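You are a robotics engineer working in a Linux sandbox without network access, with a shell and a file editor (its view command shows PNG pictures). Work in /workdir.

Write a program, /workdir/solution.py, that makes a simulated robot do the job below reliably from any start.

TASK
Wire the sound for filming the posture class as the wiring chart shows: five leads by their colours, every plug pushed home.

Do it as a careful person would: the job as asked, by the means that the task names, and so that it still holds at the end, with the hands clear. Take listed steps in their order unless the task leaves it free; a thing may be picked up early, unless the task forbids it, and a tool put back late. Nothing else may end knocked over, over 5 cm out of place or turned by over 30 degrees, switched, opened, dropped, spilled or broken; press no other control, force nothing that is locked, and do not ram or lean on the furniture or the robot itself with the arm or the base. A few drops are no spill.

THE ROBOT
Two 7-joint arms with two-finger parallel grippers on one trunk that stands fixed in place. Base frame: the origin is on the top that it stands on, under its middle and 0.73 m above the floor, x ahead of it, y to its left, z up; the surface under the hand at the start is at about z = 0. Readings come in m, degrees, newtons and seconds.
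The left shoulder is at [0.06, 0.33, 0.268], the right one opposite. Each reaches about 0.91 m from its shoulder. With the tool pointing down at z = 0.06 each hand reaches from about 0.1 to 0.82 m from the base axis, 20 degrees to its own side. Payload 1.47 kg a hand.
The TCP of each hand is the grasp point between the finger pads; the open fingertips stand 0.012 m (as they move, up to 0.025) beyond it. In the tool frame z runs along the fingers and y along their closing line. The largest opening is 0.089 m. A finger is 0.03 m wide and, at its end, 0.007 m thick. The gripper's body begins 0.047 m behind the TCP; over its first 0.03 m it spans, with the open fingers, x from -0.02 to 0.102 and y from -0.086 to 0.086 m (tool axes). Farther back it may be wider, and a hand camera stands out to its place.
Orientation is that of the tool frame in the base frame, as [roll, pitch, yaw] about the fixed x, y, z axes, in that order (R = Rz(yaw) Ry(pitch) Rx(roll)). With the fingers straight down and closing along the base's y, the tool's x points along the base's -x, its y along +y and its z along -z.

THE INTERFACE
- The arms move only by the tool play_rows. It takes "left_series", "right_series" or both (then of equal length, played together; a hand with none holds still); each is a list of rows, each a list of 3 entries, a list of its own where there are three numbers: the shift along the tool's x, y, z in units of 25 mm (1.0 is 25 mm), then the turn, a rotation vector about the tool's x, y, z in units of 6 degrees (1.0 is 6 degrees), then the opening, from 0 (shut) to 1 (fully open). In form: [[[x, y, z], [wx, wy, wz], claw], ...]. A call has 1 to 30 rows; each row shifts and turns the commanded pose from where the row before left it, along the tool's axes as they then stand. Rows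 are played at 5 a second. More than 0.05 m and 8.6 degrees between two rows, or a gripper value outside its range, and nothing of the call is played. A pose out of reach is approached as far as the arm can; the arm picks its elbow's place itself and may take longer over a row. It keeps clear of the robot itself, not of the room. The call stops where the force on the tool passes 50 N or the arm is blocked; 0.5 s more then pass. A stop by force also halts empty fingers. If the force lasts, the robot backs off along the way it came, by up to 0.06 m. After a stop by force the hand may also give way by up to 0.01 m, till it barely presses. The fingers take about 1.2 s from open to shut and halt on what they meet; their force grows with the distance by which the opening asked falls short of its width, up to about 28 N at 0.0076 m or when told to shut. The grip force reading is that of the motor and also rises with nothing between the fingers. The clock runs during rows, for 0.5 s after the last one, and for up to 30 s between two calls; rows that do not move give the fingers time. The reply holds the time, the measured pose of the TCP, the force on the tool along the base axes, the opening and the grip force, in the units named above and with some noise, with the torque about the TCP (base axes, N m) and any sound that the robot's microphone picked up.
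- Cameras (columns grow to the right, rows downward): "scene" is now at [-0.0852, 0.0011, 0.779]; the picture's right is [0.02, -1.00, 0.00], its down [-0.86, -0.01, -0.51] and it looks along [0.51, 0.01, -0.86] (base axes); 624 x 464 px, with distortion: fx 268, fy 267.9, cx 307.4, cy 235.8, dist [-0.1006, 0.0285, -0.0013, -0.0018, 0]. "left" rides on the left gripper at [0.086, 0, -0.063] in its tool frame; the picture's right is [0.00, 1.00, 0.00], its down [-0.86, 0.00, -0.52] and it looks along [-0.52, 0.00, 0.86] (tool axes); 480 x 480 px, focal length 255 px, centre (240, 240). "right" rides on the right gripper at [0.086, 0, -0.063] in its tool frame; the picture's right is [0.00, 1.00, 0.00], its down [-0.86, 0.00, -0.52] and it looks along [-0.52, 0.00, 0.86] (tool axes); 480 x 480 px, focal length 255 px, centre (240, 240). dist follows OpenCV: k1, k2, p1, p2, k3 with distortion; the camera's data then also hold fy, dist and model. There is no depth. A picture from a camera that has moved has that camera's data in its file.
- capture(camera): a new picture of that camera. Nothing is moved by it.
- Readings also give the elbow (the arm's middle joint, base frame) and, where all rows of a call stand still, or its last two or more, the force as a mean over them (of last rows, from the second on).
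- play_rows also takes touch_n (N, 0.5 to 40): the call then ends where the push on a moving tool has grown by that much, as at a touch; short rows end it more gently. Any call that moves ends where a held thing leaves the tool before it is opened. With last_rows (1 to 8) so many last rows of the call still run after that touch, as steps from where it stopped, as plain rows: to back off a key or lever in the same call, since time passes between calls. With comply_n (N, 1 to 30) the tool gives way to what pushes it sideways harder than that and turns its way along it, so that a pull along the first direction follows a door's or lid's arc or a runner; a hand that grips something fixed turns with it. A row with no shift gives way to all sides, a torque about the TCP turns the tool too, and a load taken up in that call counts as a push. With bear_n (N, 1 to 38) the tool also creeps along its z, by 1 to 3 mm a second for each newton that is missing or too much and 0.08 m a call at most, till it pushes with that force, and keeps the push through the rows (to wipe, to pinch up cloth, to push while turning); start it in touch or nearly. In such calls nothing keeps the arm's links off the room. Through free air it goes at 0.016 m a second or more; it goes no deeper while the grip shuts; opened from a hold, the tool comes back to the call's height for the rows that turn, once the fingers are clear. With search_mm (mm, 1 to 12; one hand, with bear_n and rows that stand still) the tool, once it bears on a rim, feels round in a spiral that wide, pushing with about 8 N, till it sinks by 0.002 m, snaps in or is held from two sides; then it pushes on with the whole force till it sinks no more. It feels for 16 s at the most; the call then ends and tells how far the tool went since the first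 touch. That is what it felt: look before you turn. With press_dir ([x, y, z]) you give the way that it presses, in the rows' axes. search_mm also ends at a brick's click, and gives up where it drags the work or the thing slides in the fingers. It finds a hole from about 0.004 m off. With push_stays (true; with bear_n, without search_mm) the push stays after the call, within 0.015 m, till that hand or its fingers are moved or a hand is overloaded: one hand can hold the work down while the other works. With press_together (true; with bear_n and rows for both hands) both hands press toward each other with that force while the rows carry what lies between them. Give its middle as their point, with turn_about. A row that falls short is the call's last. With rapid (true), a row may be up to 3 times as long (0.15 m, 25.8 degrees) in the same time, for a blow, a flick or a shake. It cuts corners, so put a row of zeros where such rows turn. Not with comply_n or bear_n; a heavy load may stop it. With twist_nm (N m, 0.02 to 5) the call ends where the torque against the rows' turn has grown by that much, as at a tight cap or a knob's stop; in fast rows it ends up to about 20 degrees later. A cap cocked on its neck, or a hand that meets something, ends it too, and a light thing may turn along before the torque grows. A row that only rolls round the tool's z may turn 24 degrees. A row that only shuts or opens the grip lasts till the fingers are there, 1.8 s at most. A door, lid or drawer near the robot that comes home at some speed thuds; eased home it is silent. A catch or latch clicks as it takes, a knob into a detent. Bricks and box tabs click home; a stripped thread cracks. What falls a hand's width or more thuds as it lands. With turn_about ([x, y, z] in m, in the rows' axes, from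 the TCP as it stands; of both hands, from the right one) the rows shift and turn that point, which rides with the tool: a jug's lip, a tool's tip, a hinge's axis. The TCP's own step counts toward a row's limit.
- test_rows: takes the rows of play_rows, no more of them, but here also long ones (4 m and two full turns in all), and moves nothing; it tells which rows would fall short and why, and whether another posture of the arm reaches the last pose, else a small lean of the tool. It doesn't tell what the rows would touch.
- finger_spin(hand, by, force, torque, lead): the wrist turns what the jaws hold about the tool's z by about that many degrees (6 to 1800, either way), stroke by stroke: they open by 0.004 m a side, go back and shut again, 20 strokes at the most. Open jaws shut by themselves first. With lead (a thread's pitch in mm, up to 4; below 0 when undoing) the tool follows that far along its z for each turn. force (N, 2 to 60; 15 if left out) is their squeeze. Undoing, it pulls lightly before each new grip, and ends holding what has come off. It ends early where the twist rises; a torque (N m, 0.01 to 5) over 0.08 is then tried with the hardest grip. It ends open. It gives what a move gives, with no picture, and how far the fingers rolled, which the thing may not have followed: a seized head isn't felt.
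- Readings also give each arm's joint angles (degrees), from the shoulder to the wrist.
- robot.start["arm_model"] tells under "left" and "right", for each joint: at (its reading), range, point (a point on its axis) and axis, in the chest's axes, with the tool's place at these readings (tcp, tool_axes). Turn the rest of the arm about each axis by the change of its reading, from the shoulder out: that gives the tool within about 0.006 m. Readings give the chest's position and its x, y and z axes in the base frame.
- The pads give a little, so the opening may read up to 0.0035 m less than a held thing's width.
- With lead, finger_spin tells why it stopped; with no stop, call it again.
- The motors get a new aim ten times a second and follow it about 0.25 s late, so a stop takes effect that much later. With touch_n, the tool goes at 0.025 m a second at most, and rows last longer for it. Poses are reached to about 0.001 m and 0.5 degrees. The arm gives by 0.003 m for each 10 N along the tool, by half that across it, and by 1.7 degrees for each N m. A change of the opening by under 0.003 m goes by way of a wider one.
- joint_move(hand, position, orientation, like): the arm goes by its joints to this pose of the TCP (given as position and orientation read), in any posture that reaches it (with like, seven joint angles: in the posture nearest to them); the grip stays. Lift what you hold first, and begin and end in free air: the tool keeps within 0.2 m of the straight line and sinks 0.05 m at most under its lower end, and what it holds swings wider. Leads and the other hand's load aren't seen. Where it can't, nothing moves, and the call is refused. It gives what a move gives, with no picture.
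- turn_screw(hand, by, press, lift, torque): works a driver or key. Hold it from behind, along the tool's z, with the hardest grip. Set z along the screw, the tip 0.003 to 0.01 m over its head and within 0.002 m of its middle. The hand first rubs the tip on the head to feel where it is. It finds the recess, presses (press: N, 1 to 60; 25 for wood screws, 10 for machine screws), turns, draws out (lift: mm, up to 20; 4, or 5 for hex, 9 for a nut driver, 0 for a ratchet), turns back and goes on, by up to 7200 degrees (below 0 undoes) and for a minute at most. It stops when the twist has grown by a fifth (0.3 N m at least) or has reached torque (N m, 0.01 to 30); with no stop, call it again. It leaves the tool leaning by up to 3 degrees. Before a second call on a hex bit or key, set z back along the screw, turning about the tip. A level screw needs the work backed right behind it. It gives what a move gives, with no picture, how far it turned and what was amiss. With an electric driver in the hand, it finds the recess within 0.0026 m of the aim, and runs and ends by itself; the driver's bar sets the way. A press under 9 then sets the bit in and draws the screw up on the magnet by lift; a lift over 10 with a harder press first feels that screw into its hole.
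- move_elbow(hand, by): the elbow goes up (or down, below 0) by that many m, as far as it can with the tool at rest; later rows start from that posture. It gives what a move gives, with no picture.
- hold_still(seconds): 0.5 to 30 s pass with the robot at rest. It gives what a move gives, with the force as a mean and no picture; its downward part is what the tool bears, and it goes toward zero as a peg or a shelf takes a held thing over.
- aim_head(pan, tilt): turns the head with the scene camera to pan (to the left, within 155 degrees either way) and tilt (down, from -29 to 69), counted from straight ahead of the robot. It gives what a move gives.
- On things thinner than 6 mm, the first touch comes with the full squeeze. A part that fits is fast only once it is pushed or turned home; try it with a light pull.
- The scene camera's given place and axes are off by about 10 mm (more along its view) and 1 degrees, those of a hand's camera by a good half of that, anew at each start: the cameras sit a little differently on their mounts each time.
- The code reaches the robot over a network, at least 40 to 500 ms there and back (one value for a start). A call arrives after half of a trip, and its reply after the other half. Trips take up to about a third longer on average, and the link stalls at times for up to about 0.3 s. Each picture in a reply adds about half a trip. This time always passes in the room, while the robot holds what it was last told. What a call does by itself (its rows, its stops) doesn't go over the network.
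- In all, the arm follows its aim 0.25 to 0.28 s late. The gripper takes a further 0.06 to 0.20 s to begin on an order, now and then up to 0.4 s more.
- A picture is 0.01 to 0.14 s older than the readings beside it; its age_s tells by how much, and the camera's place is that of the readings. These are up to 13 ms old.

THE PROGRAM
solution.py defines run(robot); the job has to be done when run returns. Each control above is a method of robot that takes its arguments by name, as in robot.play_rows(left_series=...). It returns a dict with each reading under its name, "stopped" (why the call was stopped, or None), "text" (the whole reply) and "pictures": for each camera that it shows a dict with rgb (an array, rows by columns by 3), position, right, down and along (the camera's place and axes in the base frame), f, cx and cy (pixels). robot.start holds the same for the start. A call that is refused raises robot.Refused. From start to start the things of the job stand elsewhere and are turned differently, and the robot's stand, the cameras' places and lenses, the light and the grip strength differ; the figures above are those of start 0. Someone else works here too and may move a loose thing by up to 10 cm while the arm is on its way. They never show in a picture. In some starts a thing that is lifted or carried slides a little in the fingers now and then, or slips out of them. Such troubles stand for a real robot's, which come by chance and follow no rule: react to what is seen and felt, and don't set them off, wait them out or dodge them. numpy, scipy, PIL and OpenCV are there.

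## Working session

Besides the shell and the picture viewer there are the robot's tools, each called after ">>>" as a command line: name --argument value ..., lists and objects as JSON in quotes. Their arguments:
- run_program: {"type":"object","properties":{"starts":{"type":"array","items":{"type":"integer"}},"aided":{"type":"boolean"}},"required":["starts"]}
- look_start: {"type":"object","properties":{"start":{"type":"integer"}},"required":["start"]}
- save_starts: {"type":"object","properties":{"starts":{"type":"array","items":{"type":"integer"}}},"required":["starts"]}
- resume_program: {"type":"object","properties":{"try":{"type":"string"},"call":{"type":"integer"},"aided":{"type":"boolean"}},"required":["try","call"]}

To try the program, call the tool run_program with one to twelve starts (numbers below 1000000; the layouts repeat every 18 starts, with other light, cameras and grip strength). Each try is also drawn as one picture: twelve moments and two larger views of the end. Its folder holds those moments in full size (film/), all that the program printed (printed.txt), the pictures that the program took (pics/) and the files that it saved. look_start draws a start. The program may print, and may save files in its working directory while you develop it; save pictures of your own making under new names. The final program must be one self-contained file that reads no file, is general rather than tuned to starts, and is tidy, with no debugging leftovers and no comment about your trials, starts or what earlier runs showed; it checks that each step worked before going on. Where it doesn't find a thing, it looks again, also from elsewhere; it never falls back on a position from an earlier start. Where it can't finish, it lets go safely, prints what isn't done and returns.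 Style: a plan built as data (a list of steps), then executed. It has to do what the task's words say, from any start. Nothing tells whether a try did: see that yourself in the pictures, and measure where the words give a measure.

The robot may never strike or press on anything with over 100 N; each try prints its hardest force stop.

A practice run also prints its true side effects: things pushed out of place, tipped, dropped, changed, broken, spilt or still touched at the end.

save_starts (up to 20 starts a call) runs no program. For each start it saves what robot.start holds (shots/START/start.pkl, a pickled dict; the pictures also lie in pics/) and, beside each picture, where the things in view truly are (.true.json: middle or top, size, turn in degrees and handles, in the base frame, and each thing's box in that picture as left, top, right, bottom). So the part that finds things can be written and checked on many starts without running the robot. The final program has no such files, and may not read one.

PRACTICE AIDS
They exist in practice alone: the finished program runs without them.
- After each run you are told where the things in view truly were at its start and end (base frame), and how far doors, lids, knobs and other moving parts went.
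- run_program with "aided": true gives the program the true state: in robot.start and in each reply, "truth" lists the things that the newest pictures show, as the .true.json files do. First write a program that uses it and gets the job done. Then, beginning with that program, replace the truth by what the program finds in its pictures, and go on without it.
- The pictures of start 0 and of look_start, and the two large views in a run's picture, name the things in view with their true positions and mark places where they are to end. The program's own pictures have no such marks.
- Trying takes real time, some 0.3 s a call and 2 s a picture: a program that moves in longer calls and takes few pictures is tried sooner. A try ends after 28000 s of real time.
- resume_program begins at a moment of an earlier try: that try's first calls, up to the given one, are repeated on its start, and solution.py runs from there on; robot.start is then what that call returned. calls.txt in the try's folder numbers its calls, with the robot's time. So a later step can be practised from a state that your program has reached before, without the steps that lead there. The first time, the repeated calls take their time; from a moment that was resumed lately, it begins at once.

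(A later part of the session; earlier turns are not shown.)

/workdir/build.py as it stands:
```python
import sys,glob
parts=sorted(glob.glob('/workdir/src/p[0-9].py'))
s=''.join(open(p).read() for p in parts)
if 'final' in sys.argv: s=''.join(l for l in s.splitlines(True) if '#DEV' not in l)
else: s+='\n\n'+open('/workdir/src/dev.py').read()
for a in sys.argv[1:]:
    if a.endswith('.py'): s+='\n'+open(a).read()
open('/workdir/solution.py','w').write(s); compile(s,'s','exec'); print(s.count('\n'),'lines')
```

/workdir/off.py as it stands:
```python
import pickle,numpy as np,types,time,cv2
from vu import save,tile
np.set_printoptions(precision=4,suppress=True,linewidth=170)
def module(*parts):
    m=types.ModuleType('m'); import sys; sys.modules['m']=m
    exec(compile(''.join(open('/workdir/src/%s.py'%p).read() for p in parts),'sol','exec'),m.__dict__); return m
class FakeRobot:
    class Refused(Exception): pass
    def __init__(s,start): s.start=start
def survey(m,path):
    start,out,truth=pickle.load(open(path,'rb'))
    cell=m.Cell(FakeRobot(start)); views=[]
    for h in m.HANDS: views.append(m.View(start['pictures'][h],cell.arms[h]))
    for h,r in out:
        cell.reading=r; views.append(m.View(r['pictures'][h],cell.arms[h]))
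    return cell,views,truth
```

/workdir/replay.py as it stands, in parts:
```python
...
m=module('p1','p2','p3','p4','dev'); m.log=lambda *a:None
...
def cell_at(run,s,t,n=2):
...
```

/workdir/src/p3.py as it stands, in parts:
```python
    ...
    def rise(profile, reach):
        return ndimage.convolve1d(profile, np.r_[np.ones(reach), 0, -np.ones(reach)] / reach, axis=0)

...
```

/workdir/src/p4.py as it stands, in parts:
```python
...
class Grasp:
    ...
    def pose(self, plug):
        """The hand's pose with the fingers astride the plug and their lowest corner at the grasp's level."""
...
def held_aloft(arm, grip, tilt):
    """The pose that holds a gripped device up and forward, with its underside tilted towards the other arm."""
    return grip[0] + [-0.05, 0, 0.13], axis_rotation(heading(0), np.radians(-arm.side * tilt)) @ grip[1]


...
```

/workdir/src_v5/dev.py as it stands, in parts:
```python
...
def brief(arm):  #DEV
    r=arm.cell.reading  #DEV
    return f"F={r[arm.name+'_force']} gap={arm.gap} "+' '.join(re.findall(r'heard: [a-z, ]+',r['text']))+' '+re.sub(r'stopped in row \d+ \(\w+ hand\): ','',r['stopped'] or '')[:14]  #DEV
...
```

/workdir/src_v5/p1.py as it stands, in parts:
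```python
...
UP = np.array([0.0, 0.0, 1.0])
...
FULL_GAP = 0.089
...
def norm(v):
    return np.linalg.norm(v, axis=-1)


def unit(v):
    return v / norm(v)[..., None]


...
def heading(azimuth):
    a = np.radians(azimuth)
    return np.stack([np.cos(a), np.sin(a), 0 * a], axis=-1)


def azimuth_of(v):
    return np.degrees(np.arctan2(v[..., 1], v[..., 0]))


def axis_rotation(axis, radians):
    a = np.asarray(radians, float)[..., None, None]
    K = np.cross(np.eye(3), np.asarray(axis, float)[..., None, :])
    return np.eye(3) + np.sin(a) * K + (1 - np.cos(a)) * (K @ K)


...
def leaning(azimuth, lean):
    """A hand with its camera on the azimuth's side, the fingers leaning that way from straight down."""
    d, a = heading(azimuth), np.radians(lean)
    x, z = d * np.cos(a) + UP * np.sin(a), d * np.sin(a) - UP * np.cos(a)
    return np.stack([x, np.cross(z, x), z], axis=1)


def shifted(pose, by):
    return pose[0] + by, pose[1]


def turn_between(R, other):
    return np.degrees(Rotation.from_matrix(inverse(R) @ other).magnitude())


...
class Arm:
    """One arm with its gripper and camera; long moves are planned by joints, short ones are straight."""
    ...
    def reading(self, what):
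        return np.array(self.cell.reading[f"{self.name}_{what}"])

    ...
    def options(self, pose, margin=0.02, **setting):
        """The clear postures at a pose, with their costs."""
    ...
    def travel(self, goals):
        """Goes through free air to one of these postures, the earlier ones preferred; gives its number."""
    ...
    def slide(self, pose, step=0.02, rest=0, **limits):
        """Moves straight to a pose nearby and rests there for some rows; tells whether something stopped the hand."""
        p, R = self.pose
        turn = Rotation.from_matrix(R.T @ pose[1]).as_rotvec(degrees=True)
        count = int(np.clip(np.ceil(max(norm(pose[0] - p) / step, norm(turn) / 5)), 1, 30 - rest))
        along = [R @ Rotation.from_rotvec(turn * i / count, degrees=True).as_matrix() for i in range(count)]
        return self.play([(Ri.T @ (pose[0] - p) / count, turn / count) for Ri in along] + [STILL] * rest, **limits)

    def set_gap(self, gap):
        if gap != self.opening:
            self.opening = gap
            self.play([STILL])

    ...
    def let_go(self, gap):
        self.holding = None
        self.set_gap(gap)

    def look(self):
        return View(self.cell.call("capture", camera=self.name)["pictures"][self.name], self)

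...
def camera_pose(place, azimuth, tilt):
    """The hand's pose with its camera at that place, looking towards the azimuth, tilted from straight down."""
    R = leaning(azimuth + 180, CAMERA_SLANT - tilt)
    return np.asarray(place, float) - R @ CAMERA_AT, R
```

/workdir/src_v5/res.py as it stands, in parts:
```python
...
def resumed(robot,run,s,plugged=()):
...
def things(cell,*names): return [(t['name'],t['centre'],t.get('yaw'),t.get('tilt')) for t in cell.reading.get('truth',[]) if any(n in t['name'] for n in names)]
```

View /workdir/runs/032_start34/film.png

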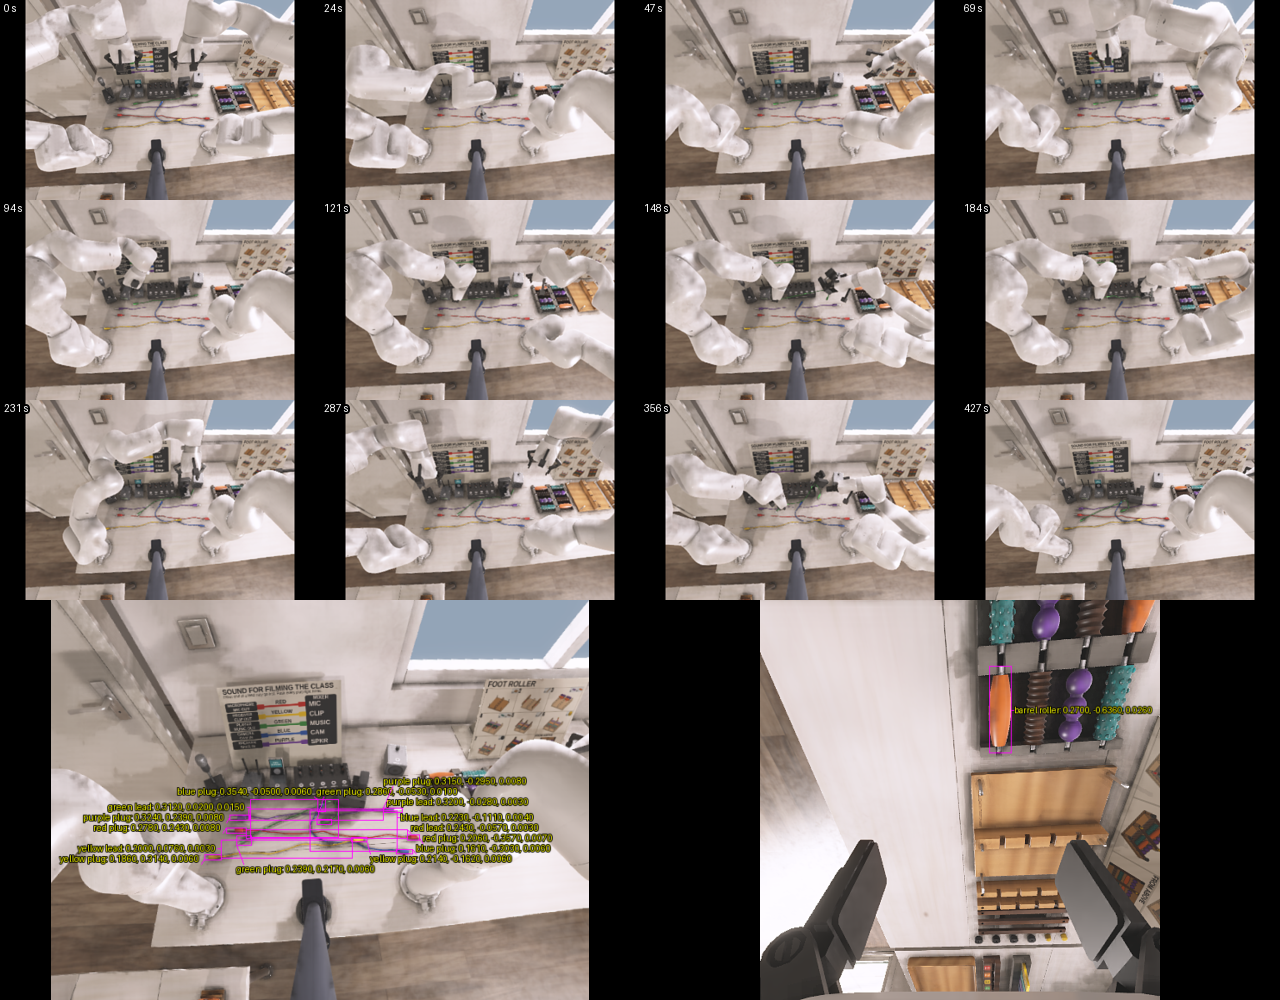

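```bash
cd /workdir && ls runs | tr '\n' ' ' | tail -c 600; echo; for r in runs/02[4-8]*; do echo "-- $r"; cut -c1-250 $r/printed.txt | head -24; done; ls runs/028*
```

```text
09_start5 010_start0 011_start0 011_start1 011_start13 011_start16 011_start5 011_start6 012_start0 013_start0 014_start0 015_start0 016_start0 016_start1 017_start0 018_start1 018_start10 018_start11 018_start12 018_start13 018_start16 018_start2 018_start3 018_start4 018_start5 018_start6 018_start7 019_start16 020_start6 021_start16 022_start6 023_start1 023_start10 023_start11 023_start12 023_start14 023_start16 023_start4 023_start5 023_start6 023_start7 023_start8 023_start9 024_start6 025_start6 026_start6 027_start6 028_start6 029_start11 030_start10 031_start9 032_start24 032_start34 
-- runs/024_start6
Traceback (most recent call last):
  File "solution.py", line 1723, in run
    Lf.go(camera_pose((0.3,0.42,0.16),-62,60)); Lf.look(); print(things(cell,'purple','receiver'))
    ~~~~~^^^^^^^^^^^^^^^^^^^^^^^^^^^^^^^^^^^^^
  File "solution.py", line 448, in go
    self.travel(q[np.argsort(costs + norm(q - self.joints) / 150)][:30:4])
    ~~~~~~~~~~~^^^^^^^^^^^^^^^^^^^^^^^^^^^^^^^^^^^^^^^^^^^^^^^^^^^^^^^^^^^
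  File "solution.py", line 444, in travel
    raise Setback(f"the {self.name} arm has no clear way")
<run_path>.Setback: the left arm has no clear way
-- runs/025_start6
F=[-0.3, -2.7, -4.5] gap=0.0698  
[('purple lead', [0.326, 0.048, 0.005], None, None), ('purple plug', [0.383, 0.309, 0.008], -11.0, 90), ('purple plug', [0.273, -0.213, 0.008], 138.0, 90), ('clip microphone receiver', [0.393, 0.202, 0.068], -90.0, 2)]
F=[-0.3, -3.4, -4.3] gap=0.0698  
[('purple lead', [0.327, 0.048, 0.009], None, None), ('purple plug', [0.383, 0.307, 0.008], -27.0, 88), ('purple plug', [0.273, -0.213, 0.008], 9.0, 90), ('clip microphone receiver', [0.393, 0.201, 0.08], -90.0, 2)]
F=[-1.2, -5.3, -4.8] gap=0.0698  
[('purple lead', [0.328, 0.049, 0.012], None, None), ('purple plug', [0.383, 0.305, 0.008], -69.0, 81), ('purple plug', [0.274, -0.21, 0.008], 3.0, 90), ('clip microphone receiver', [0.394, 0.201, 0.091], -90.0, 2)]
F=[-1.3, -3.3, -5.4] gap=0.0698  
[('purple lead', [0.33, 0.051, 0.016], None, None), ('purple plug', [0.383, 0.301, 0.008], -89.0, 81), ('purple plug', [0.274, -0.206, 0.008], 138.0, 90), ('clip microphone receiver', [0.393, 0.201, 0.103], -90.0, 2)]
F=[-1.2, -4.6, -5.7] gap=0.0698  
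[('purple lead', [0.332, 0.054, 0.02], None, None), ('purple plug', [0.382, 0.297, 0.011], -110.0, 75), ('purple plug', [0.274, -0.201, 0.008], 35.0, 90), ('clip microphone receiver', [0.393, 0.201, 0.115], -90.0, 2)]
F=[-0.7, -5.2, -6.5] gap=0.0698  
[('purple lead', [0.333, 0.057, 0.024], None, None), ('purple plug', [0.381, 0.294, 0.014], -102.0, 70), ('purple plug', [0.275, -0.195, 0.008], 142.0, 90), ('clip microphone receiver', [0.393, 0.201, 0.126], -90.0, 2)]
-- runs/026_start6
pressed [0. 0. 0.] F=[-0.7, -1.2, 0.8] gap=0.0698   [([0.327, 0.049, 0.003], None), ([0.392, 0.203, 0.058], 1)] [0.385, 0.309, 0.008]
drag [ 5. -0. -0.] F=[-4.8, -5.3, 2.5] gap=0.0698   [([0.328, 0.049, 0.003], None), ([0.397, 0.203, 0.058], 1)] [0.386, 0.31, 0.008]
drag [11.  0. -0.] F=[-6.9, -7.0, 2.8] gap=0.0698   [([0.331, 0.051, 0.003], None), ([0.404, 0.203, 0.058], 1)] [0.385, 0.312, 0.008]
drag [19.  0. -0.] F=[-6.9, -4.8, 3.8] gap=0.0698   [([0.335, 0.052, 0.003], None), ([0.412, 0.203, 0.058], 1)] [0.385, 0.312, 0.008]
lifted [22. -3. 24.] F=[-2.4, -2.7, -6.4] gap=0.0698   [([0.335, 0.051, 0.009], None), ([0.415, 0.2, 0.082], 1)] [0.384, 0.308, 0.008]
pressed [ 1.  4. -1.] F=[-2.4, -3.2, 18.9] gap=0.0698   [([0.33, 0.053, 0.003], None), ([0.393, 0.206, 0.058], 1)] [0.387, 0.312, 0.008]
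drag [ 3.  4. -4.] F=[-9.4, -3.5, 14.5] gap=0.0698   [([0.33, 0.053, 0.003], None), ([0.394, 0.207, 0.058], 1)] [0.388, 0.311, 0.008]
drag [10.  4. -5.] F=[-8.0, -2.1, 12.4] gap=0.0698   [([0.332, 0.053, 0.003], None), ([0.401, 0.207, 0.058], 1)] [0.389, 0.313, 0.008]
drag [18.  3. -7.] F=[-10.5, -3.5, 13.6] gap=0.0698   [([0.334, 0.053, 0.003], None), ([0.408, 0.206, 0.058], 1)] [0.389, 0.313, 0.008]
lifted [24. -2. 20.] F=[-2.1, -2.9, -4.8] gap=0.0698   [([0.335, 0.051, 0.01], None), ([0.413, 0.201, 0.084], 1)] [0.389, 0.307, 0.008]
-- runs/027_start6
G(14,0,25,0)
held [ 0.273 -0.206  0.05 ] F=[-0.5, 1.2, -0.3] gap=0.0149   F=[-0.9, -2.2, -4.0] gap=0.0699   [([0.326, 0.048, 0.012], None), ([0.392, 0.202, 0.077], 3)] [0.384, 0.306, 0.008]
calls so far: see calls.txt 112.4
front [ 0.223 -0.19   0.052] F=[0.9, 2.4, -0.1] gap=0.0149   F=[0.1, -1.7, -4.4] gap=0.0699   [([0.315, 0.051, 0.014], None), ([0.392, 0.201, 0.076], 3)] [0.384, 0.306, 0.008]
pull [ 0.222 -0.194  0.052] F=[2.7, 6.4, -2.1] gap=0.0149   F=[-1.0, -4.0, -4.5] gap=0.0699   [([0.314, 0.05, 0.014], None), ([0.392, 0.2, 0.076], 3)] [0.383, 0.305, 0.008]
pull [ 0.221 -0.198  0.053] F=[4.9, 8.8, -1.5] gap=0.0149   F=[-1.7, -8.5, -5.5] gap=0.0699   [([0.313, 0.048, 0.014], None), ([0.392, 0.199, 0.076], 3)] [0.383, 0.303, 0.008]
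pull [ 0.22  -0.202  0.053] F=[5.2, 13.5, -2.8] gap=0.0152   F=[-4.5, -12.9, -6.2] gap=0.0699   [([0.312, 0.046, 0.014], None), ([0.391, 0.197, 0.076], 3)] [0.383, 0.3, 0.008]
pull [ 0.219 -0.207  0.054] F=[6.1, 15.2, -2.9] gap=0.0152   F=[-4.4, -13.8, -6.1] gap=0.0699   [([0.312, 0.045, 0.014], None), ([0.391, 0.196, 0.076], 3)] [0.383, 0.3, 0.008]
pull [ 0.218 -0.21   0.054] F=[6.7, 19.0, -2.4] gap=0.0152   F=[-5.9, -18.7, -6.9] gap=0.0699   [([0.31, 0.044, 0.013], None), ([0.39, 0.196, 0.076], 4)] [0.385, 0.297, 0.008]
pull [ 0.21  -0.226  0.051] F=[0.4, 0.7, -0.3] gap=0.0002   F=[-0.5, -1.6, -4.6] gap=0.0699   [([0.314, 0.049, 0.008], None), ([0.391, 0.201, 0.076], 4)] [0.387, 0.302, 0.008]
pull [ 0.209 -0.232  0.051] F=[0.9, -0.7, -0.2] gap=0.0002   F=[-0.3, -1.7, -4.2] gap=0.0699   [([0.314, 0.049, 0.008], None), ([0.391, 0.201, 0.076], 4)] [0.387, 0.302, 0.008]
pull [ 0.207 -0.238  0.051] F=[0.7, -0.4, -0.2] gap=0.0002   F=[-0.4, -2.3, -3.6] gap=0.0699   [([0.314, 0.049, 0.008], None), ([0.391, 0.201, 0.076], 4)] [0.387, 0.302, 0.008]
pull [ 0.205 -0.243  0.05 ] F=[0.2, 0.5, -1.1] gap=0.0002   F=[-0.6, -2.0, -4.1] gap=0.0699   [([0.314, 0.049, 0.008], None), ([0.391, 0.201, 0.076], 4)] [0.387, 0.302, 0.008]
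pull [ 0.204 -0.249  0.051] F=[-0.1, 0.2, 0.2] gap=0.0002   F=[-0.2, -1.9, -5.1] gap=0.0699   [([0.314, 0.049, 0.008], None), ([0.391, 0.201, 0.076], 4)] [0.387, 0.302, 0.008]
pull [ 0.202 -0.255  0.051] F=[-0.3, -0.5, -0.3] gap=0.0002   F=[-0.5, -2.0, -4.5] gap=0.0699   [([0.314, 0.049, 0.008], None), ([0.391, 0.201, 0.076], 4)] [0.387, 0.302, 0.008]
pull [ 0.2   -0.261  0.052] F=[-0.1, -1.0, -0.1] gap=0.0002   F=[-0.5, -0.5, -5.0] gap=0.0699   [([0.314, 0.049, 0.008], None), ([0.391, 0.201, 0.076], 4)] [0.387, 0.302, 0.008]
-- runs/028_start6
up [ 0.221 -0.131  0.07 ] F=[-0.6, 0.2, 0.0] gap=0.0149   [([0.296, 0.079, 0.044], None)] [[0.351, 0.275, 0.023]]
[1, 0, 0] -35 [ 0.17 -0.57 -0.81]
tug True [ 0.203 -0.203  0.064] F=[1.3, 3.9, -0.8] gap=0.0149   [([0.271, 0.044, 0.068], None)] [[0.348, 0.267, 0.015]]
tug True [ 0.201 -0.214  0.064] F=[0.2, 4.4, -0.5] gap=0.0149   [([0.268, 0.035, 0.063], None)] [[0.343, 0.26, 0.013]]
[1, 0, 0] -60 [ 0.17 -0.85 -0.49]
tug True [ 0.2   -0.214  0.063] F=[0.2, -0.8, -0.4] gap=0.0149   [([0.254, 0.03, 0.012], None)] [[0.339, 0.256, 0.008]]
tug False [ 0.178 -0.299  0.053] F=[0.1, -0.6, -0.3] gap=0.0149   [([0.239, -0.051, 0.011], None)] [[0.321, 0.192, 0.008]]
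calls.txt
film
film.png
log.txt
pics
printed.txt
solution.py
```

```bash
cd /workdir && cat pv.py | head -30; python3 pv.py 32 4 400 24:118:5 34:138:3
```

```text
# pv.py RUN cols size  start:time[:n][:o] ...   -> the n pictures from that time on (o = top-down ortho)
import sys,glob,cv2
from vu import *
def pictures(run,s):
    d='runs/%03d_start%s'%(int(run),s)
    ts=[(int(l.split()[0]),float(l.split()[1])) for l in open(d+'/calls.txt') if 'capture' in l]
    fs=[f for f in sorted(glob.glob(d+'/pics/*.png'),key=lambda f:int(f.split('/')[-1].split('_')[0])) if '/000_' not in f]
    return list(zip(ts[-len(fs):],fs))
if __name__=='__main__':
  ims=[]; size=int(sys.argv[3])
  for a in sys.argv[4:]:
    a=a.split(':'); P=pictures(sys.argv[1],a[0]); n=int(a[2]) if len(a)>2 else 1
    sel=[p for p in P if p[0][1]>=float(a[1])][:n] if n>0 else [p for p in P if p[0][1]<=float(a[1])][n:]
    for (c,t),f in sel:
        im=cv2.imread(f)[:,:,::-1]
        if len(a)>3 and a[3]=='c': im=im[60:330,105:375]
        if len(a)>3 and a[3]=='h': im=im[170:440,105:375]
        im=cv2.resize((255*(im/255.)**.85).astype(np.uint8),(size,size),interpolation=cv2.INTER_AREA if size<len(im) else cv2.INTER_CUBIC).copy()
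        cv2.putText(im,f'{a[0]} t{t:.0f} c{c} '+f.split('/')[-1][:-4],(3,14),0,0.5,(255,0,255),1); ims.append(im)
  save('a',tile(ims,int(sys.argv[2])))
```

View /workdir/v/a.png

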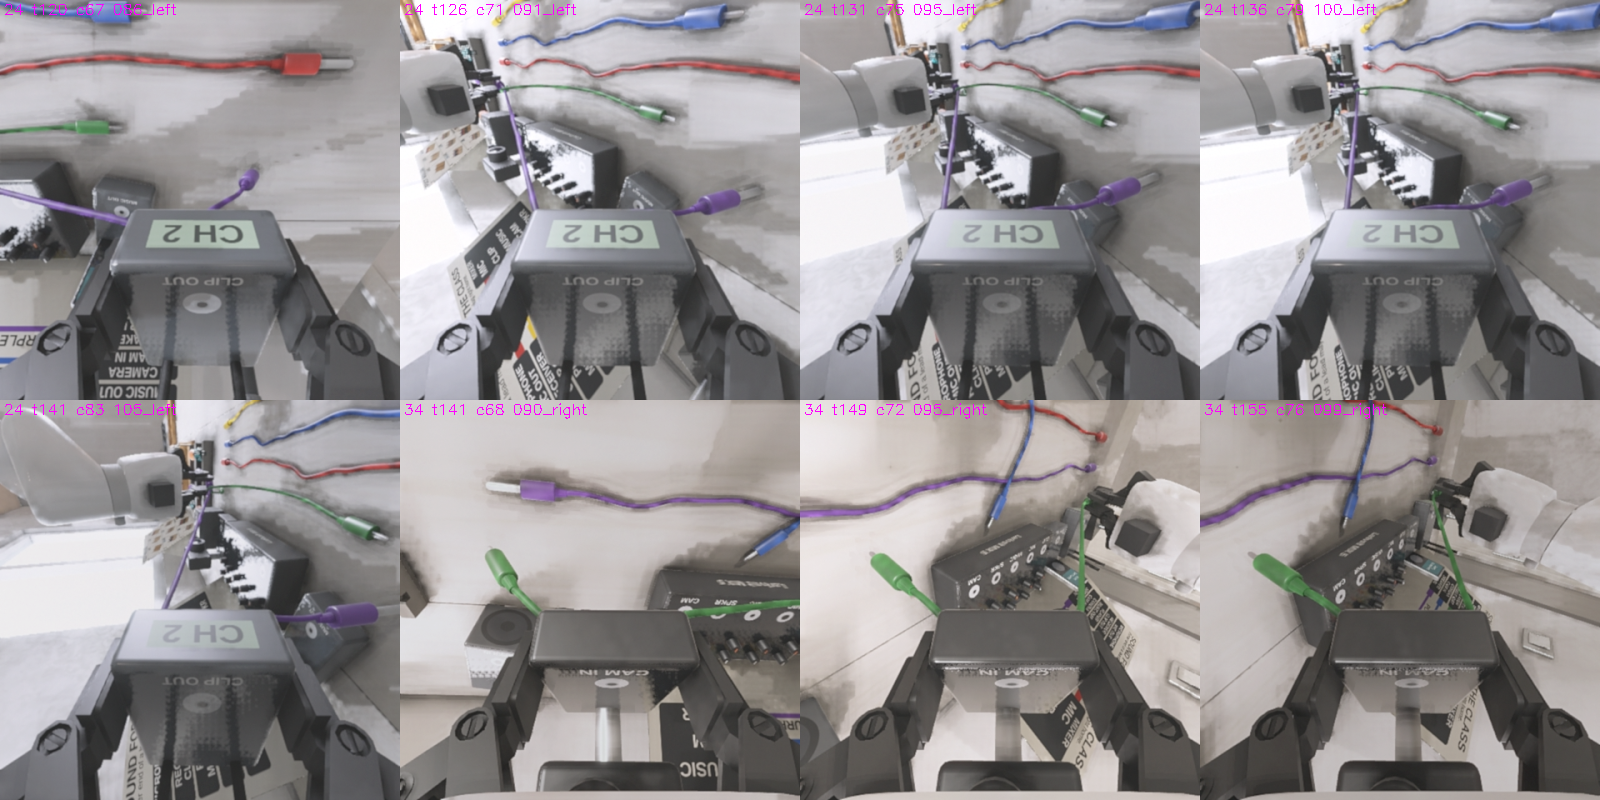

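```bash
cd /workdir && awk '/^def run\(robot\)/{n++} n>=2' runs/028_start6/solution.py; tail -22 runs/028_start6/calls.txt | cut -c1-250; sed -n 62,96p runs/032_start24/calls.txt | cut -c1-200
```

```text
def run(robot):
    cell=resumed(robot,23,6); R,Lf=cell.arms['right'],cell.arms['left']
    def show(s): Lf.look(); print(s,R.pose[0].round(3),brief(R),[(x[1],x[3]) for x in things(cell,'purple lead')],[x[1] for x in things(cell,'purple plug')][:1])
    R.slide(shifted(R.pose,np.array([0,.06,0.02])))
    p,Q=Lf.pose; local=Q.T@(np.array([.345,.172,.022])-p)
    def stuck(): return Lf.pose[0]+Lf.pose[1]@local
    Lf.slide(shifted(Lf.pose,np.array([-.04,0,.08])),step=.01); show('up')
    home=Lf.pose
    def turned(axis,deg):
        T=axis_rotation(np.array(axis,float),np.radians(deg)); s=home[0]+home[1]@local
        return s+T@(home[0]-s),T@home[1]
    def tug(limit):
        p0=R.pose; d=unit(R.pose[0]-stuck())
        hit=R.slide(shifted(R.pose,d*.12),step=.005,touch_n=limit); show(f'tug {hit}')
        if hit: R.slide(shifted(R.pose,-d*.015))
        return hit
    for axis,deg in (([1,0,0],-35),([1,0,0],-60),([0,0,1],45),([0,0,1],80)):
        Lf.slide(turned(axis,deg),touch_n=8); print(axis,deg,Lf.pose[1][:,2].round(2))
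        if not (tug(8) and tug(14)): break
68 111.0 s play_rows
69 112.4 s play_rows
70 112.6 s capture
71 115.9 s play_rows
72 116.1 s capture
73 117.3 s hold_still
74 118.8 s play_rows
75 121.4 s play_rows
76 121.5 s capture
77 123.9 s play_rows
78 128.2 s play_rows
79 128.3 s capture
80 129.4 s play_rows
81 131.8 s play_rows
82 132.0 s capture
83 133.0 s play_rows
84 134.9 s play_rows
85 136.8 s play_rows
86 136.9 s capture
87 137.9 s play_rows
88 143.0 s play_rows
89 143.1 s capture
62 109.2 s play_rows
63 111.2 s play_rows
64 112.9 s play_rows
65 118.1 s play_rows
66 119.5 s play_rows
67 119.7 s capture
68 120.9 s play_rows
69 123.7 s play_rows
70 126.3 s play_rows
71 126.5 s capture
72 127.6 s play_rows
73 128.9 s play_rows
74 131.0 s play_rows
75 131.2 s capture
76 132.3 s play_rows
77 133.2 s play_rows
78 135.9 s play_rows
79 136.0 s capture
80 137.2 s play_rows
81 138.7 s play_rows
82 140.8 s play_rows
83 141.0 s capture
84 142.1 s play_rows
85 146.0 s play_rows
86 151.5 s play_rows
87 153.4 s play_rows
88 154.7 s play_rows
89 156.4 s play_rows
90 157.7 s play_rows
91 159.6 s joint_move
92 161.5 s joint_move
93 163.4 s joint_move
94 165.4 s joint_move
95 167.9 s play_rows
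96 169.1 s play_rows
```

```bash
cd /workdir && ls runs/028_start6/pics | grep png | tail -20 | tr '\n' ' '; python3 pv.py 28 3 480 6:100:6
```

```text
093_left.png 097_left.png 101_left.png 105_left.png 109_left.png 113_left.png 
```

View /workdir/v/a.png

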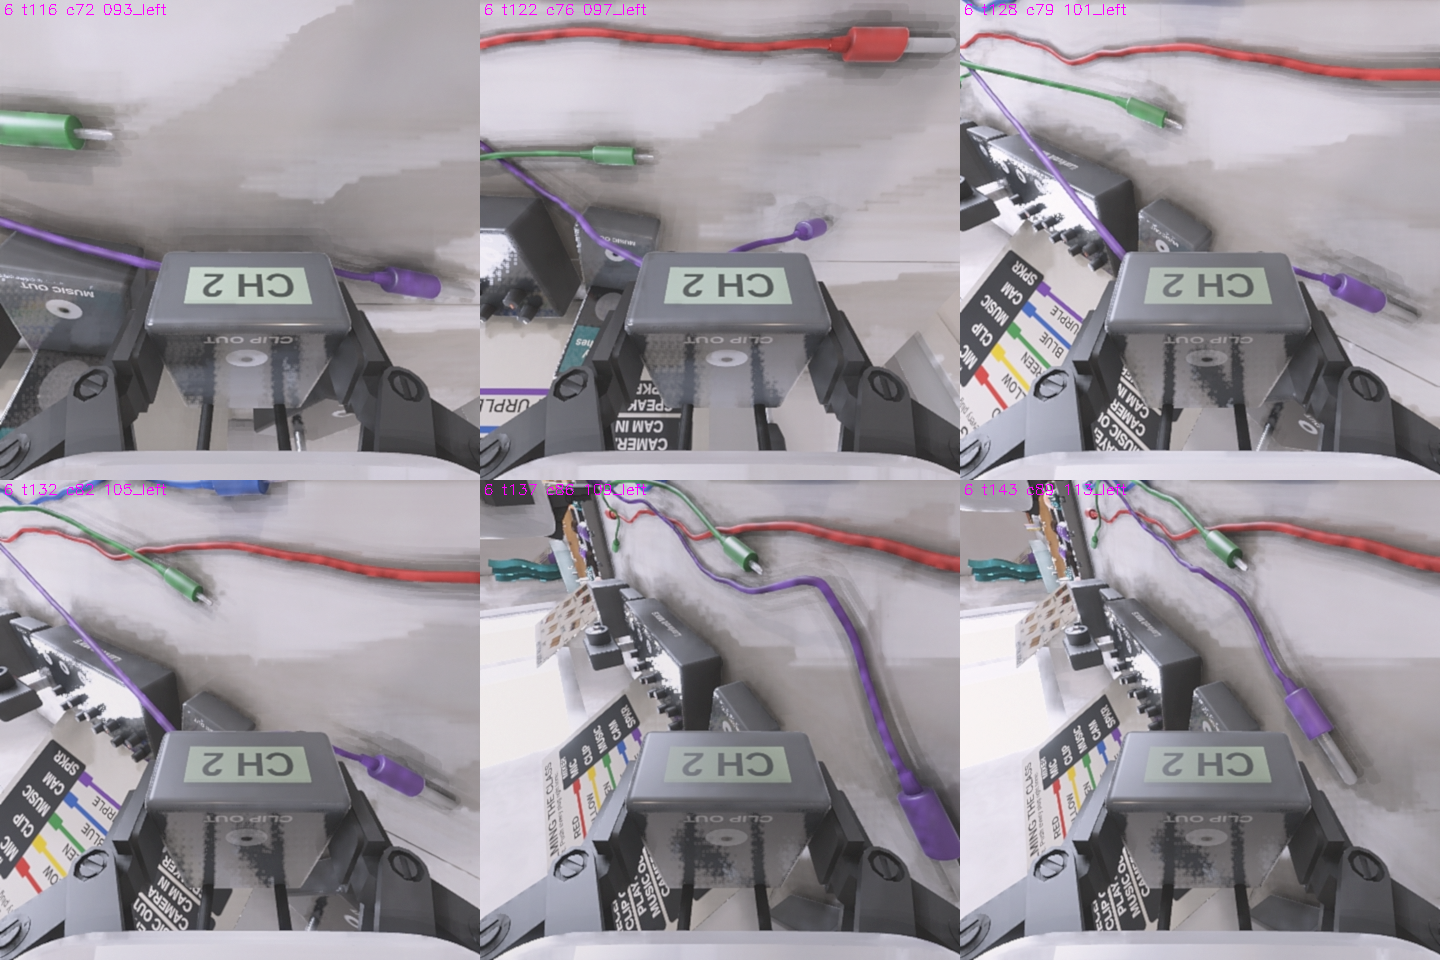

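```bash
cd /workdir; sed -n 58,70p runs/032_start34/calls.txt; cat > t33.py <<'E'
from replay import *
def setq(cell,a,q):
    p,R=a.linkage.pose(np.array(q,float)); cell.reading={**cell.reading,a.name+'_joint angles':list(q),a.name+'_position':p,a.name+'_orientation':m.Rotation.from_matrix(R).as_euler('xyz',degrees=True),a.name+'_finger_gap':.07}
for s in (24,34):
    cell=cell_at(32,s,100); print({k:x.place.round(3).tolist() for k,x in cell.sockets.items()})
H=cell.arms['right']; O=cell.arms['left']; setq(cell,O,m.Arm.PARKED)
grip=np.r_[cell.sockets['CAM IN'].place[:2],.031],m.leaning(185,-10)
q,c=H.options(m.held_aloft(H,grip,70),-np.inf); setq(cell,H,q[c.argmin()]); print(H.joints)
for place in ((.3,-.03,.13),(.3,-.03,.16),(.26,-.05,.13),(.22,-.07,.13),(.34,0,.15),(.26,-.02,.16)):
    d=H.pose[0]+[.02,.03,0]-place; az=m.azimuth_of(d); ti=np.degrees(np.arctan2(np.hypot(*d[:2]),-d[2]))
    print(place,round(az),round(ti),[len(O.options(m.camera_pose(place,az,ti+e),0.01)[0]) for e in (0,-15,-30)])
E
python3 t33.py 2>&1 | tail
```

```text
58 113.8 s play_rows
59 116.3 s play_rows
60 118.6 s joint_move
61 120.6 s joint_move
62 122.9 s joint_move
63 127.9 s play_rows
64 130.1 s play_rows
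65 133.0 s play_rows
66 138.6 s play_rows
67 140.2 s play_rows
68 140.7 s capture
69 142.4 s play_rows
70 145.6 s play_rows
Traceback (most recent call last):
  File "/workdir/t33.py", line 5, in <module>
    cell=cell_at(32,s,100); print({k:x.place.round(3).tolist() for k,x in cell.sockets.items()})
  File "/workdir/replay.py", line 22, in cell_at
    if l.startswith('=='): now=float(l.split()[-1]); lead=[x for x in m.LEADS if x.colour==l.split()[1]][0]
                                                          ~~~~~~~~~~~~~~~~~~~~~~~~~~~~~~~~~~~~~~~~~~~~~~^^^
IndexError: list index out of range
```

```bash
cd /workdir && sed -i 's/^== end t .*/== red t 90/' runs/032_start24/log.txt runs/032_start34/log.txt && rm -f v/cell32_* && python3 t33.py 2>&1 | tail
```

```text
{'MIC': [0.351, -0.014, 0.05], 'CLIP': [0.35, 0.024, 0.05], 'MUSIC': [0.352, -0.052, 0.05], 'MUSIC OUT': [0.375, 0.114, 0.033], 'CAM': [0.354, -0.128, 0.05], 'SPKR': [0.353, -0.09, 0.05], 'CAM IN': [0.365, -0.235, 0.029], 'CLIP OUT': [0.367, 0.203, 0.04], 'MIC OUT': [0.497, 0.279, 0.042], 'SPKR IN': [0.368, -0.344, 0.07]}
{'MUSIC OUT': [0.43, 0.103, 0.033], 'MUSIC': [0.413, -0.059, 0.048], 'CLIP': [0.413, 0.017, 0.049], 'SPKR': [0.413, -0.097, 0.048], 'CAM': [0.413, -0.135, 0.048], 'CLIP OUT': [0.42, 0.201, 0.039], 'MIC': [0.413, -0.021, 0.048], 'CAM IN': [0.403, -0.228, 0.033], 'MIC OUT': [0.403, 0.307, 0.043], 'SPKR IN': [0.485, -0.337, 0.072]}
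[-25.8724  -9.0234   1.4107 159.9731  68.9346  80.324  110.    ]
(0.3, -0.03, 0.13) -66 100 [0, 31, 10]
(0.3, -0.03, 0.16) -66 90 [24, 12, 29]
(0.26, -0.05, 0.13) -53 99 [0, 21, 7]
(0.22, -0.07, 0.13) -40 99 [23, 22, 5]
(0.34, 0, 0.15) -81 93 [36, 8, 18]
(0.26, -0.02, 0.16) -58 90 [29, 12, 18]
```

```bash
cd /workdir && cat > src/x_a.py <<'E'
def run(robot):
    cell=resumed(robot,32,34); H,P=cell.arms['right'],cell.arms['left']; socket=cell.sockets['CAM IN']
    def show(s): print(s,brief(P),brief(H),things(cell,'green','video'))
    grip=(H.pose[0]-[-.05,0,.13],H.pose[1]); print(grip[0])
    P.slide(shifted(P.pose,[0,-.02,-.04]),touch_n=3); P.let_go(.03); P.rise(.2); P.set_gap(FULL_GAP)
    H.slide(held_aloft(H,grip,70),step=.01,touch_n=10); show('tilted')
    for place,e in (((.3,-.03,.14),-10),((.34,-.03,.12),-12),((.22,-.07,.13),-12)):
        d=H.pose[0]+[.02,.03,0]-place; az=azimuth_of(d); ti=np.degrees(np.arctan2(np.hypot(*d[:2]),-d[2]))
        try:
            pose=camera_pose(place,az,ti+e); q,c=P.options(pose,.005); P.travel(q[np.argsort(c+norm(q-P.joints)/100)][:30:4]); P.look(); show('look')
            P.slide(shifted(P.pose,unit(d)*.04),touch_n=2); P.look(); P.slide(pose)
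        except Setback as x: print(x)
E
python3 build.py src/res.py src/x_a.py
```

```text
1901 lines
```

>>> resume_program --try "032_start34" --call 66 --aided true

```text
start 34: the program ran to its end; ended at 191 s after 27 calls; force stops 0; side effects: sd camera tipped; sd camera is still touched; picture: runs/033_start34/film.png
truly, at the start (base frame, m): red lead middle [0.243, -0.057, 0.003]; red plug middle [0.277, 0.243, 0.007], turned -5.0 degrees; red plug middle [0.206, -0.357, 0.007], turned 172.0 degrees; yellow lead middle [0.2, 0.076, 0.003]; yellow plug middle [0.186, 0.314, 0.006], turned 5.0 degrees; yellow plug middle [0.214, -0.162, 0.006], turned -165.0 degrees; green lead middle [0.377, -0.092, 0.003]; green plug middle [0.357, 0.131, 0.006], turned 6.0 degrees; green plug middle [0.396, -0.315, 0.007], turned -139.0 degrees; blue lead middle [0.223, -0.111, 0.004]; blue plug middle [0.35, -0.054, 0.006], turned 57.0 degrees; blue plug middle [0.161, -0.303, 0.006], turned -12.0 degrees; purple lead middle [0.32, -0.028, 0.003]; purple plug middle [0.326, 0.239, 0.007], turned 178.0 degrees; purple plug middle [0.316, -0.295, 0.007], turned 0.0 degrees; video camera middle [0.435, -0.225, 0.059], turned -86.0 degrees
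truly, at the end (base frame, m): red lead middle [0.243, -0.057, 0.003]; red plug middle [0.277, 0.243, 0.007], turned -5.0 degrees; red plug middle [0.206, -0.357, 0.007], turned 172.0 degrees; yellow lead middle [0.2, 0.076, 0.003]; yellow plug middle [0.186, 0.314, 0.006], turned 5.0 degrees; yellow plug middle [0.214, -0.162, 0.006], turned -165.0 degrees; green lead middle [0.293, -0.137, 0.099]; green plug middle [0.323, 0.006, 0.01], turned -41.0 degrees; green plug middle [0.331, -0.213, 0.069], turned -78.0 degrees; blue lead middle [0.223, -0.111, 0.004]; blue plug middle [0.35, -0.053, 0.006], turned 57.0 degrees; blue plug middle [0.161, -0.303, 0.006], turned -12.0 degrees; purple lead middle [0.32, -0.028, 0.003]; purple plug middle [0.324, 0.239, 0.008], turned 164.0 degrees; purple plug middle [0.315, -0.295, 0.008], turned 165.0 degrees; video camera middle [0.395, -0.244, 0.17], turned -76.0 degrees
[ 0.4034 -0.2274  0.0306]
tilted F=[0.7, 0.2, -0.2] gap=0.0889   F=[0.1, 0.3, -8.3] gap=0.0699   [('green lead', [0.34, -0.101, 0.113], None, None), ('green plug', [0.353, 0.075, 0.01], -118.0, 71), ('green plug', [0.333, -0.212, 0.068], -84.0, 9), ('video camera', [0.395, -0.244, 0.169], -77.0, 70)]
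look F=[0.4, -0.5, -0.3] gap=0.0889   F=[-0.3, 0.4, -8.1] gap=0.0699   [('green lead', [0.34, -0.101, 0.113], None, None), ('green plug', [0.353, 0.075, 0.01], -118.0, 71), ('green plug', [0.334, -0.211, 0.069], -85.0, 9), ('video camera', [0.395, -0.244, 0.17], -76.0, 70)]
look F=[0.0, 0.1, -0.3] gap=0.0889   F=[-0.1, -0.3, -8.4] gap=0.0699   [('green lead', [0.34, -0.101, 0.113], None, None), ('green plug', [0.353, 0.075, 0.01], -118.0, 71), ('green plug', [0.334, -0.211, 0.069], -85.0, 9), ('video camera', [0.395, -0.244, 0.17], -76.0, 70)]
look F=[0.8, -0.5, 0.8] gap=0.0889   F=[-1.8, 0.0, -7.9] gap=0.0699   [('green lead', [0.294, -0.141, 0.107], None, None), ('green plug', [0.325, 0.006, 0.009], -49.0, 73), ('green plug', [0.33, -0.213, 0.069], -76.0, 12), ('video camera', [0.395, -0.244, 0.17], -76.0, 70)]
```

```bash
cd /workdir && python3 pv.py 33 3 520 34:141:6
```

```text
(no output)
```

View /workdir/v/a.png

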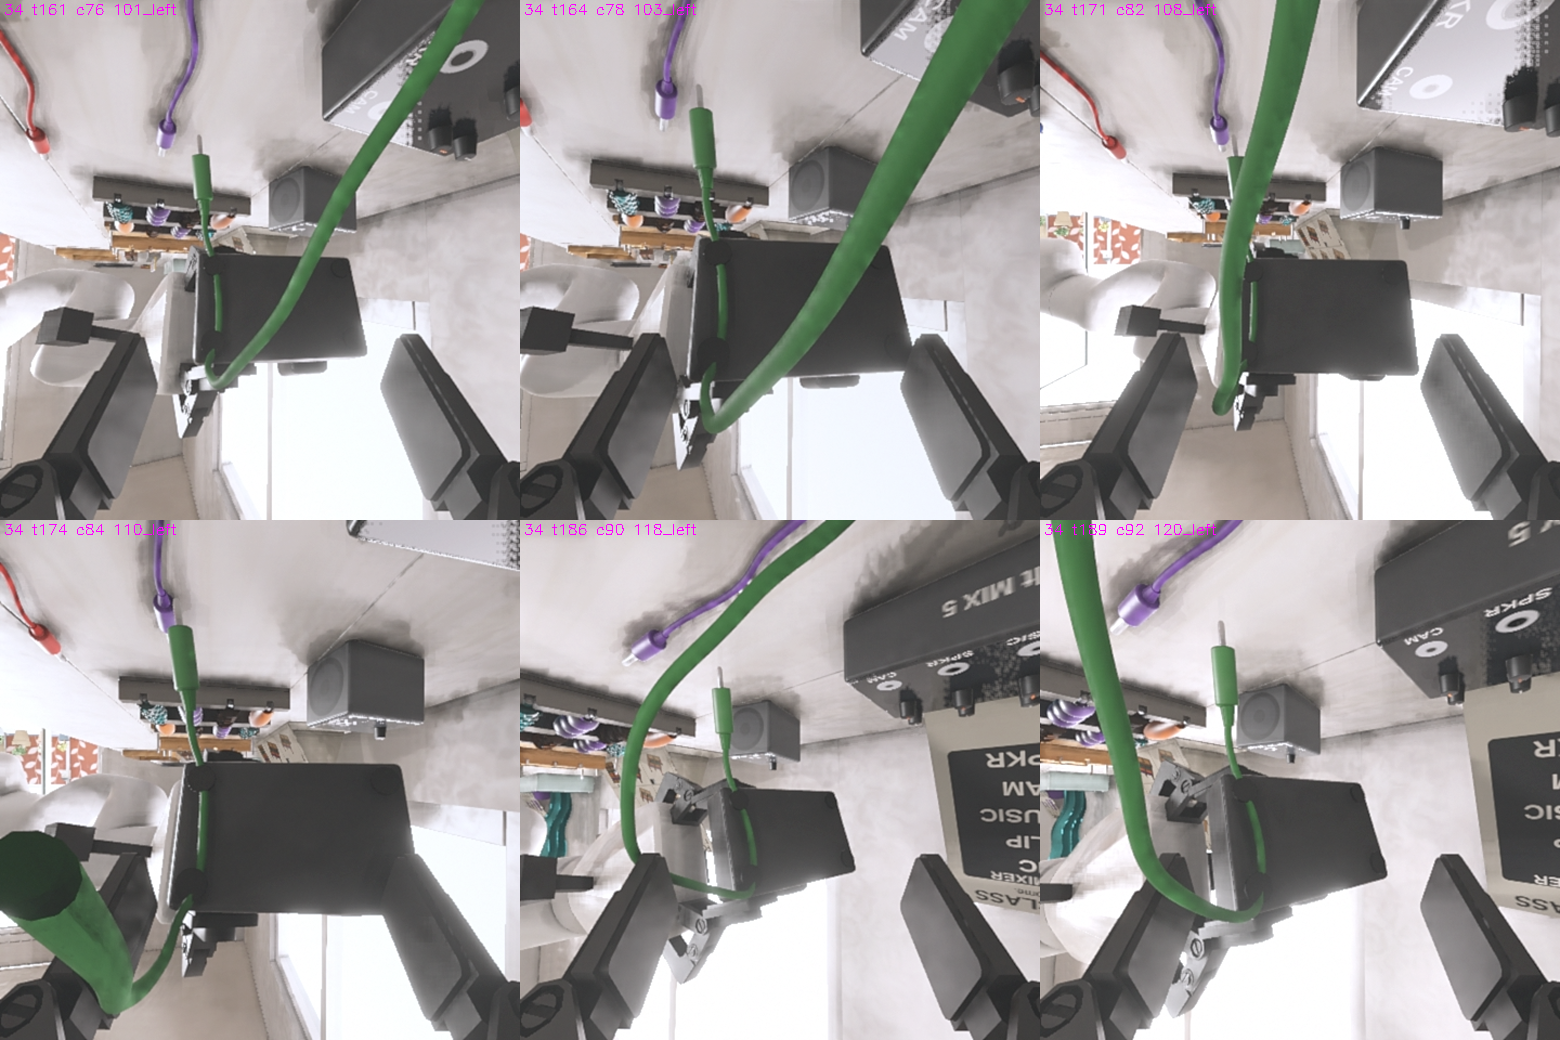

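```bash
cd /workdir; cat > src/x_a.py <<'E'
def run(robot):
    s=34 if robot.start['time']>130 else 24
    cell=resumed(robot,32,s); H,P=(cell.arms[h] for h in (('right','left') if s==34 else ('left','right')))
    names=('green plug','video') if s==34 else ('purple plug','receiver')
    def show(s): print(s,brief(P),brief(H),[(x[1],x[3]) for x in things(cell,*names)])
    top=H.pose; foot=top[0]+[-.018,0,-.028]; local=top[1].T@(foot-top[0])
    def turned(yaw,pitch=0,roll=0):
        T=axis_rotation(UP,np.radians(H.side*yaw))@axis_rotation(heading(90),np.radians(pitch))@axis_rotation(heading(0),np.radians(-H.side*roll))
        return foot+T@(top[0]-foot),T@top[1]
    def tension(limit,dwell):
        d=unit(P.pose[0]-foot); p0=P.pose[0]; out=[]
        if not P.slide(shifted(P.pose,d*.1),step=.005,touch_n=3): show('FREE'); return True
        p0=P.pose[0]
        for i in range(14):
            f=-P.reading('force')@d
            if f>limit-1: dwell-=1
            if dwell<0: break
            P.slide(shifted(P.pose,d*np.clip((limit-f)*.0005,0,.003)),step=.002,rest=3); out.append((round((P.pose[0]-p0)@d*1000),round(-P.reading('force')@d)))
            if P.gap<.008: print('slipped'); return True
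        print(out); H.look(); show('held'); P.slide(shifted(P.pose,-d*.03))
    P.slide(shifted(P.pose,np.array([-.06,-.04*P.side,0])))
    for a in ((40,),(70,),(70,25)):
        H.slide(turned(*a),step=.01,touch_n=8); print(a,round(turn_between(H.pose[1],turned(*a)[1])))
        if tension(16,3): break
    H.look()
E
python3 build.py src/res.py src/x_a.py
```

```text
1914 lines
```

>>> resume_program --try "032_start34" --call 66 --aided true

```text
start 34: the program ran to its end; ended at 160 s after 11 calls; force stops 1, the hardest at 50 N; side effects: sd camera is still touched; picture: runs/034_start34/film.png
truly, at the start (base frame, m): red lead middle [0.243, -0.057, 0.003]; red plug middle [0.277, 0.243, 0.007], turned -5.0 degrees; red plug middle [0.206, -0.357, 0.007], turned 172.0 degrees; yellow lead middle [0.2, 0.076, 0.003]; yellow plug middle [0.186, 0.314, 0.006], turned 5.0 degrees; yellow plug middle [0.214, -0.162, 0.006], turned -165.0 degrees; green lead middle [0.377, -0.092, 0.003]; green plug middle [0.357, 0.131, 0.006], turned 6.0 degrees; green plug middle [0.396, -0.315, 0.007], turned -139.0 degrees; blue lead middle [0.223, -0.111, 0.004]; blue plug middle [0.35, -0.054, 0.006], turned 57.0 degrees; blue plug middle [0.161, -0.303, 0.006], turned -12.0 degrees; purple lead middle [0.32, -0.028, 0.003]; purple plug middle [0.326, 0.239, 0.007], turned 178.0 degrees; purple plug middle [0.316, -0.295, 0.007], turned 0.0 degrees; video camera middle [0.435, -0.225, 0.059], turned -86.0 degrees
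truly, at the end (base frame, m): red lead middle [0.243, -0.057, 0.003]; red plug middle [0.277, 0.243, 0.007], turned -5.0 degrees; red plug middle [0.207, -0.357, 0.008], turned 168.0 degrees; yellow lead middle [0.2, 0.076, 0.003]; yellow plug middle [0.186, 0.314, 0.006], turned 5.0 degrees; yellow plug middle [0.214, -0.162, 0.006], turned -166.0 degrees; green lead middle [0.331, -0.114, 0.067]; green plug middle [0.276, 0.077, 0.006], turned 18.0 degrees; green plug middle [0.294, -0.268, 0.088], turned -134.0 degrees; blue lead middle [0.224, -0.111, 0.004]; blue plug middle [0.353, -0.05, 0.006], turned 60.0 degrees; blue plug middle [0.161, -0.303, 0.006], turned -12.0 degrees; purple lead middle [0.32, -0.028, 0.003]; purple plug middle [0.324, 0.239, 0.008], turned 148.0 degrees; purple plug middle [0.315, -0.295, 0.008], turned 167.0 degrees; video camera middle [0.379, -0.259, 0.177], turned -125.0 degrees
(40,) 0
slipped
```

```bash
cd /workdir; tail -13 runs/034_start34/calls.txt; cat runs/034_start34/log.txt | cut -c1-200; ls runs/034_start34/film
```

```text
65 133.0 s play_rows
66 138.6 s play_rows
67 140.0 s hold_still
68 141.8 s play_rows
69 144.6 s play_rows
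70 147.0 s play_rows
71 149.0 s play_rows
72 151.1 s play_rows
73 153.0 s play_rows
74 155.0 s play_rows
75 156.8 s play_rows
76 158.8 s play_rows
77 159.3 s capture
MOVED video camera t 144.6 total [-14. -37. -2.] -40.0
00_133s.png
01_133s.png
02_140s.png
03_140s.png
04_140s.png
05_149s.png
06_149s.png
07_159s.png
08_159s.png
09_159s.png
10_160s.png
11_160s.png
```

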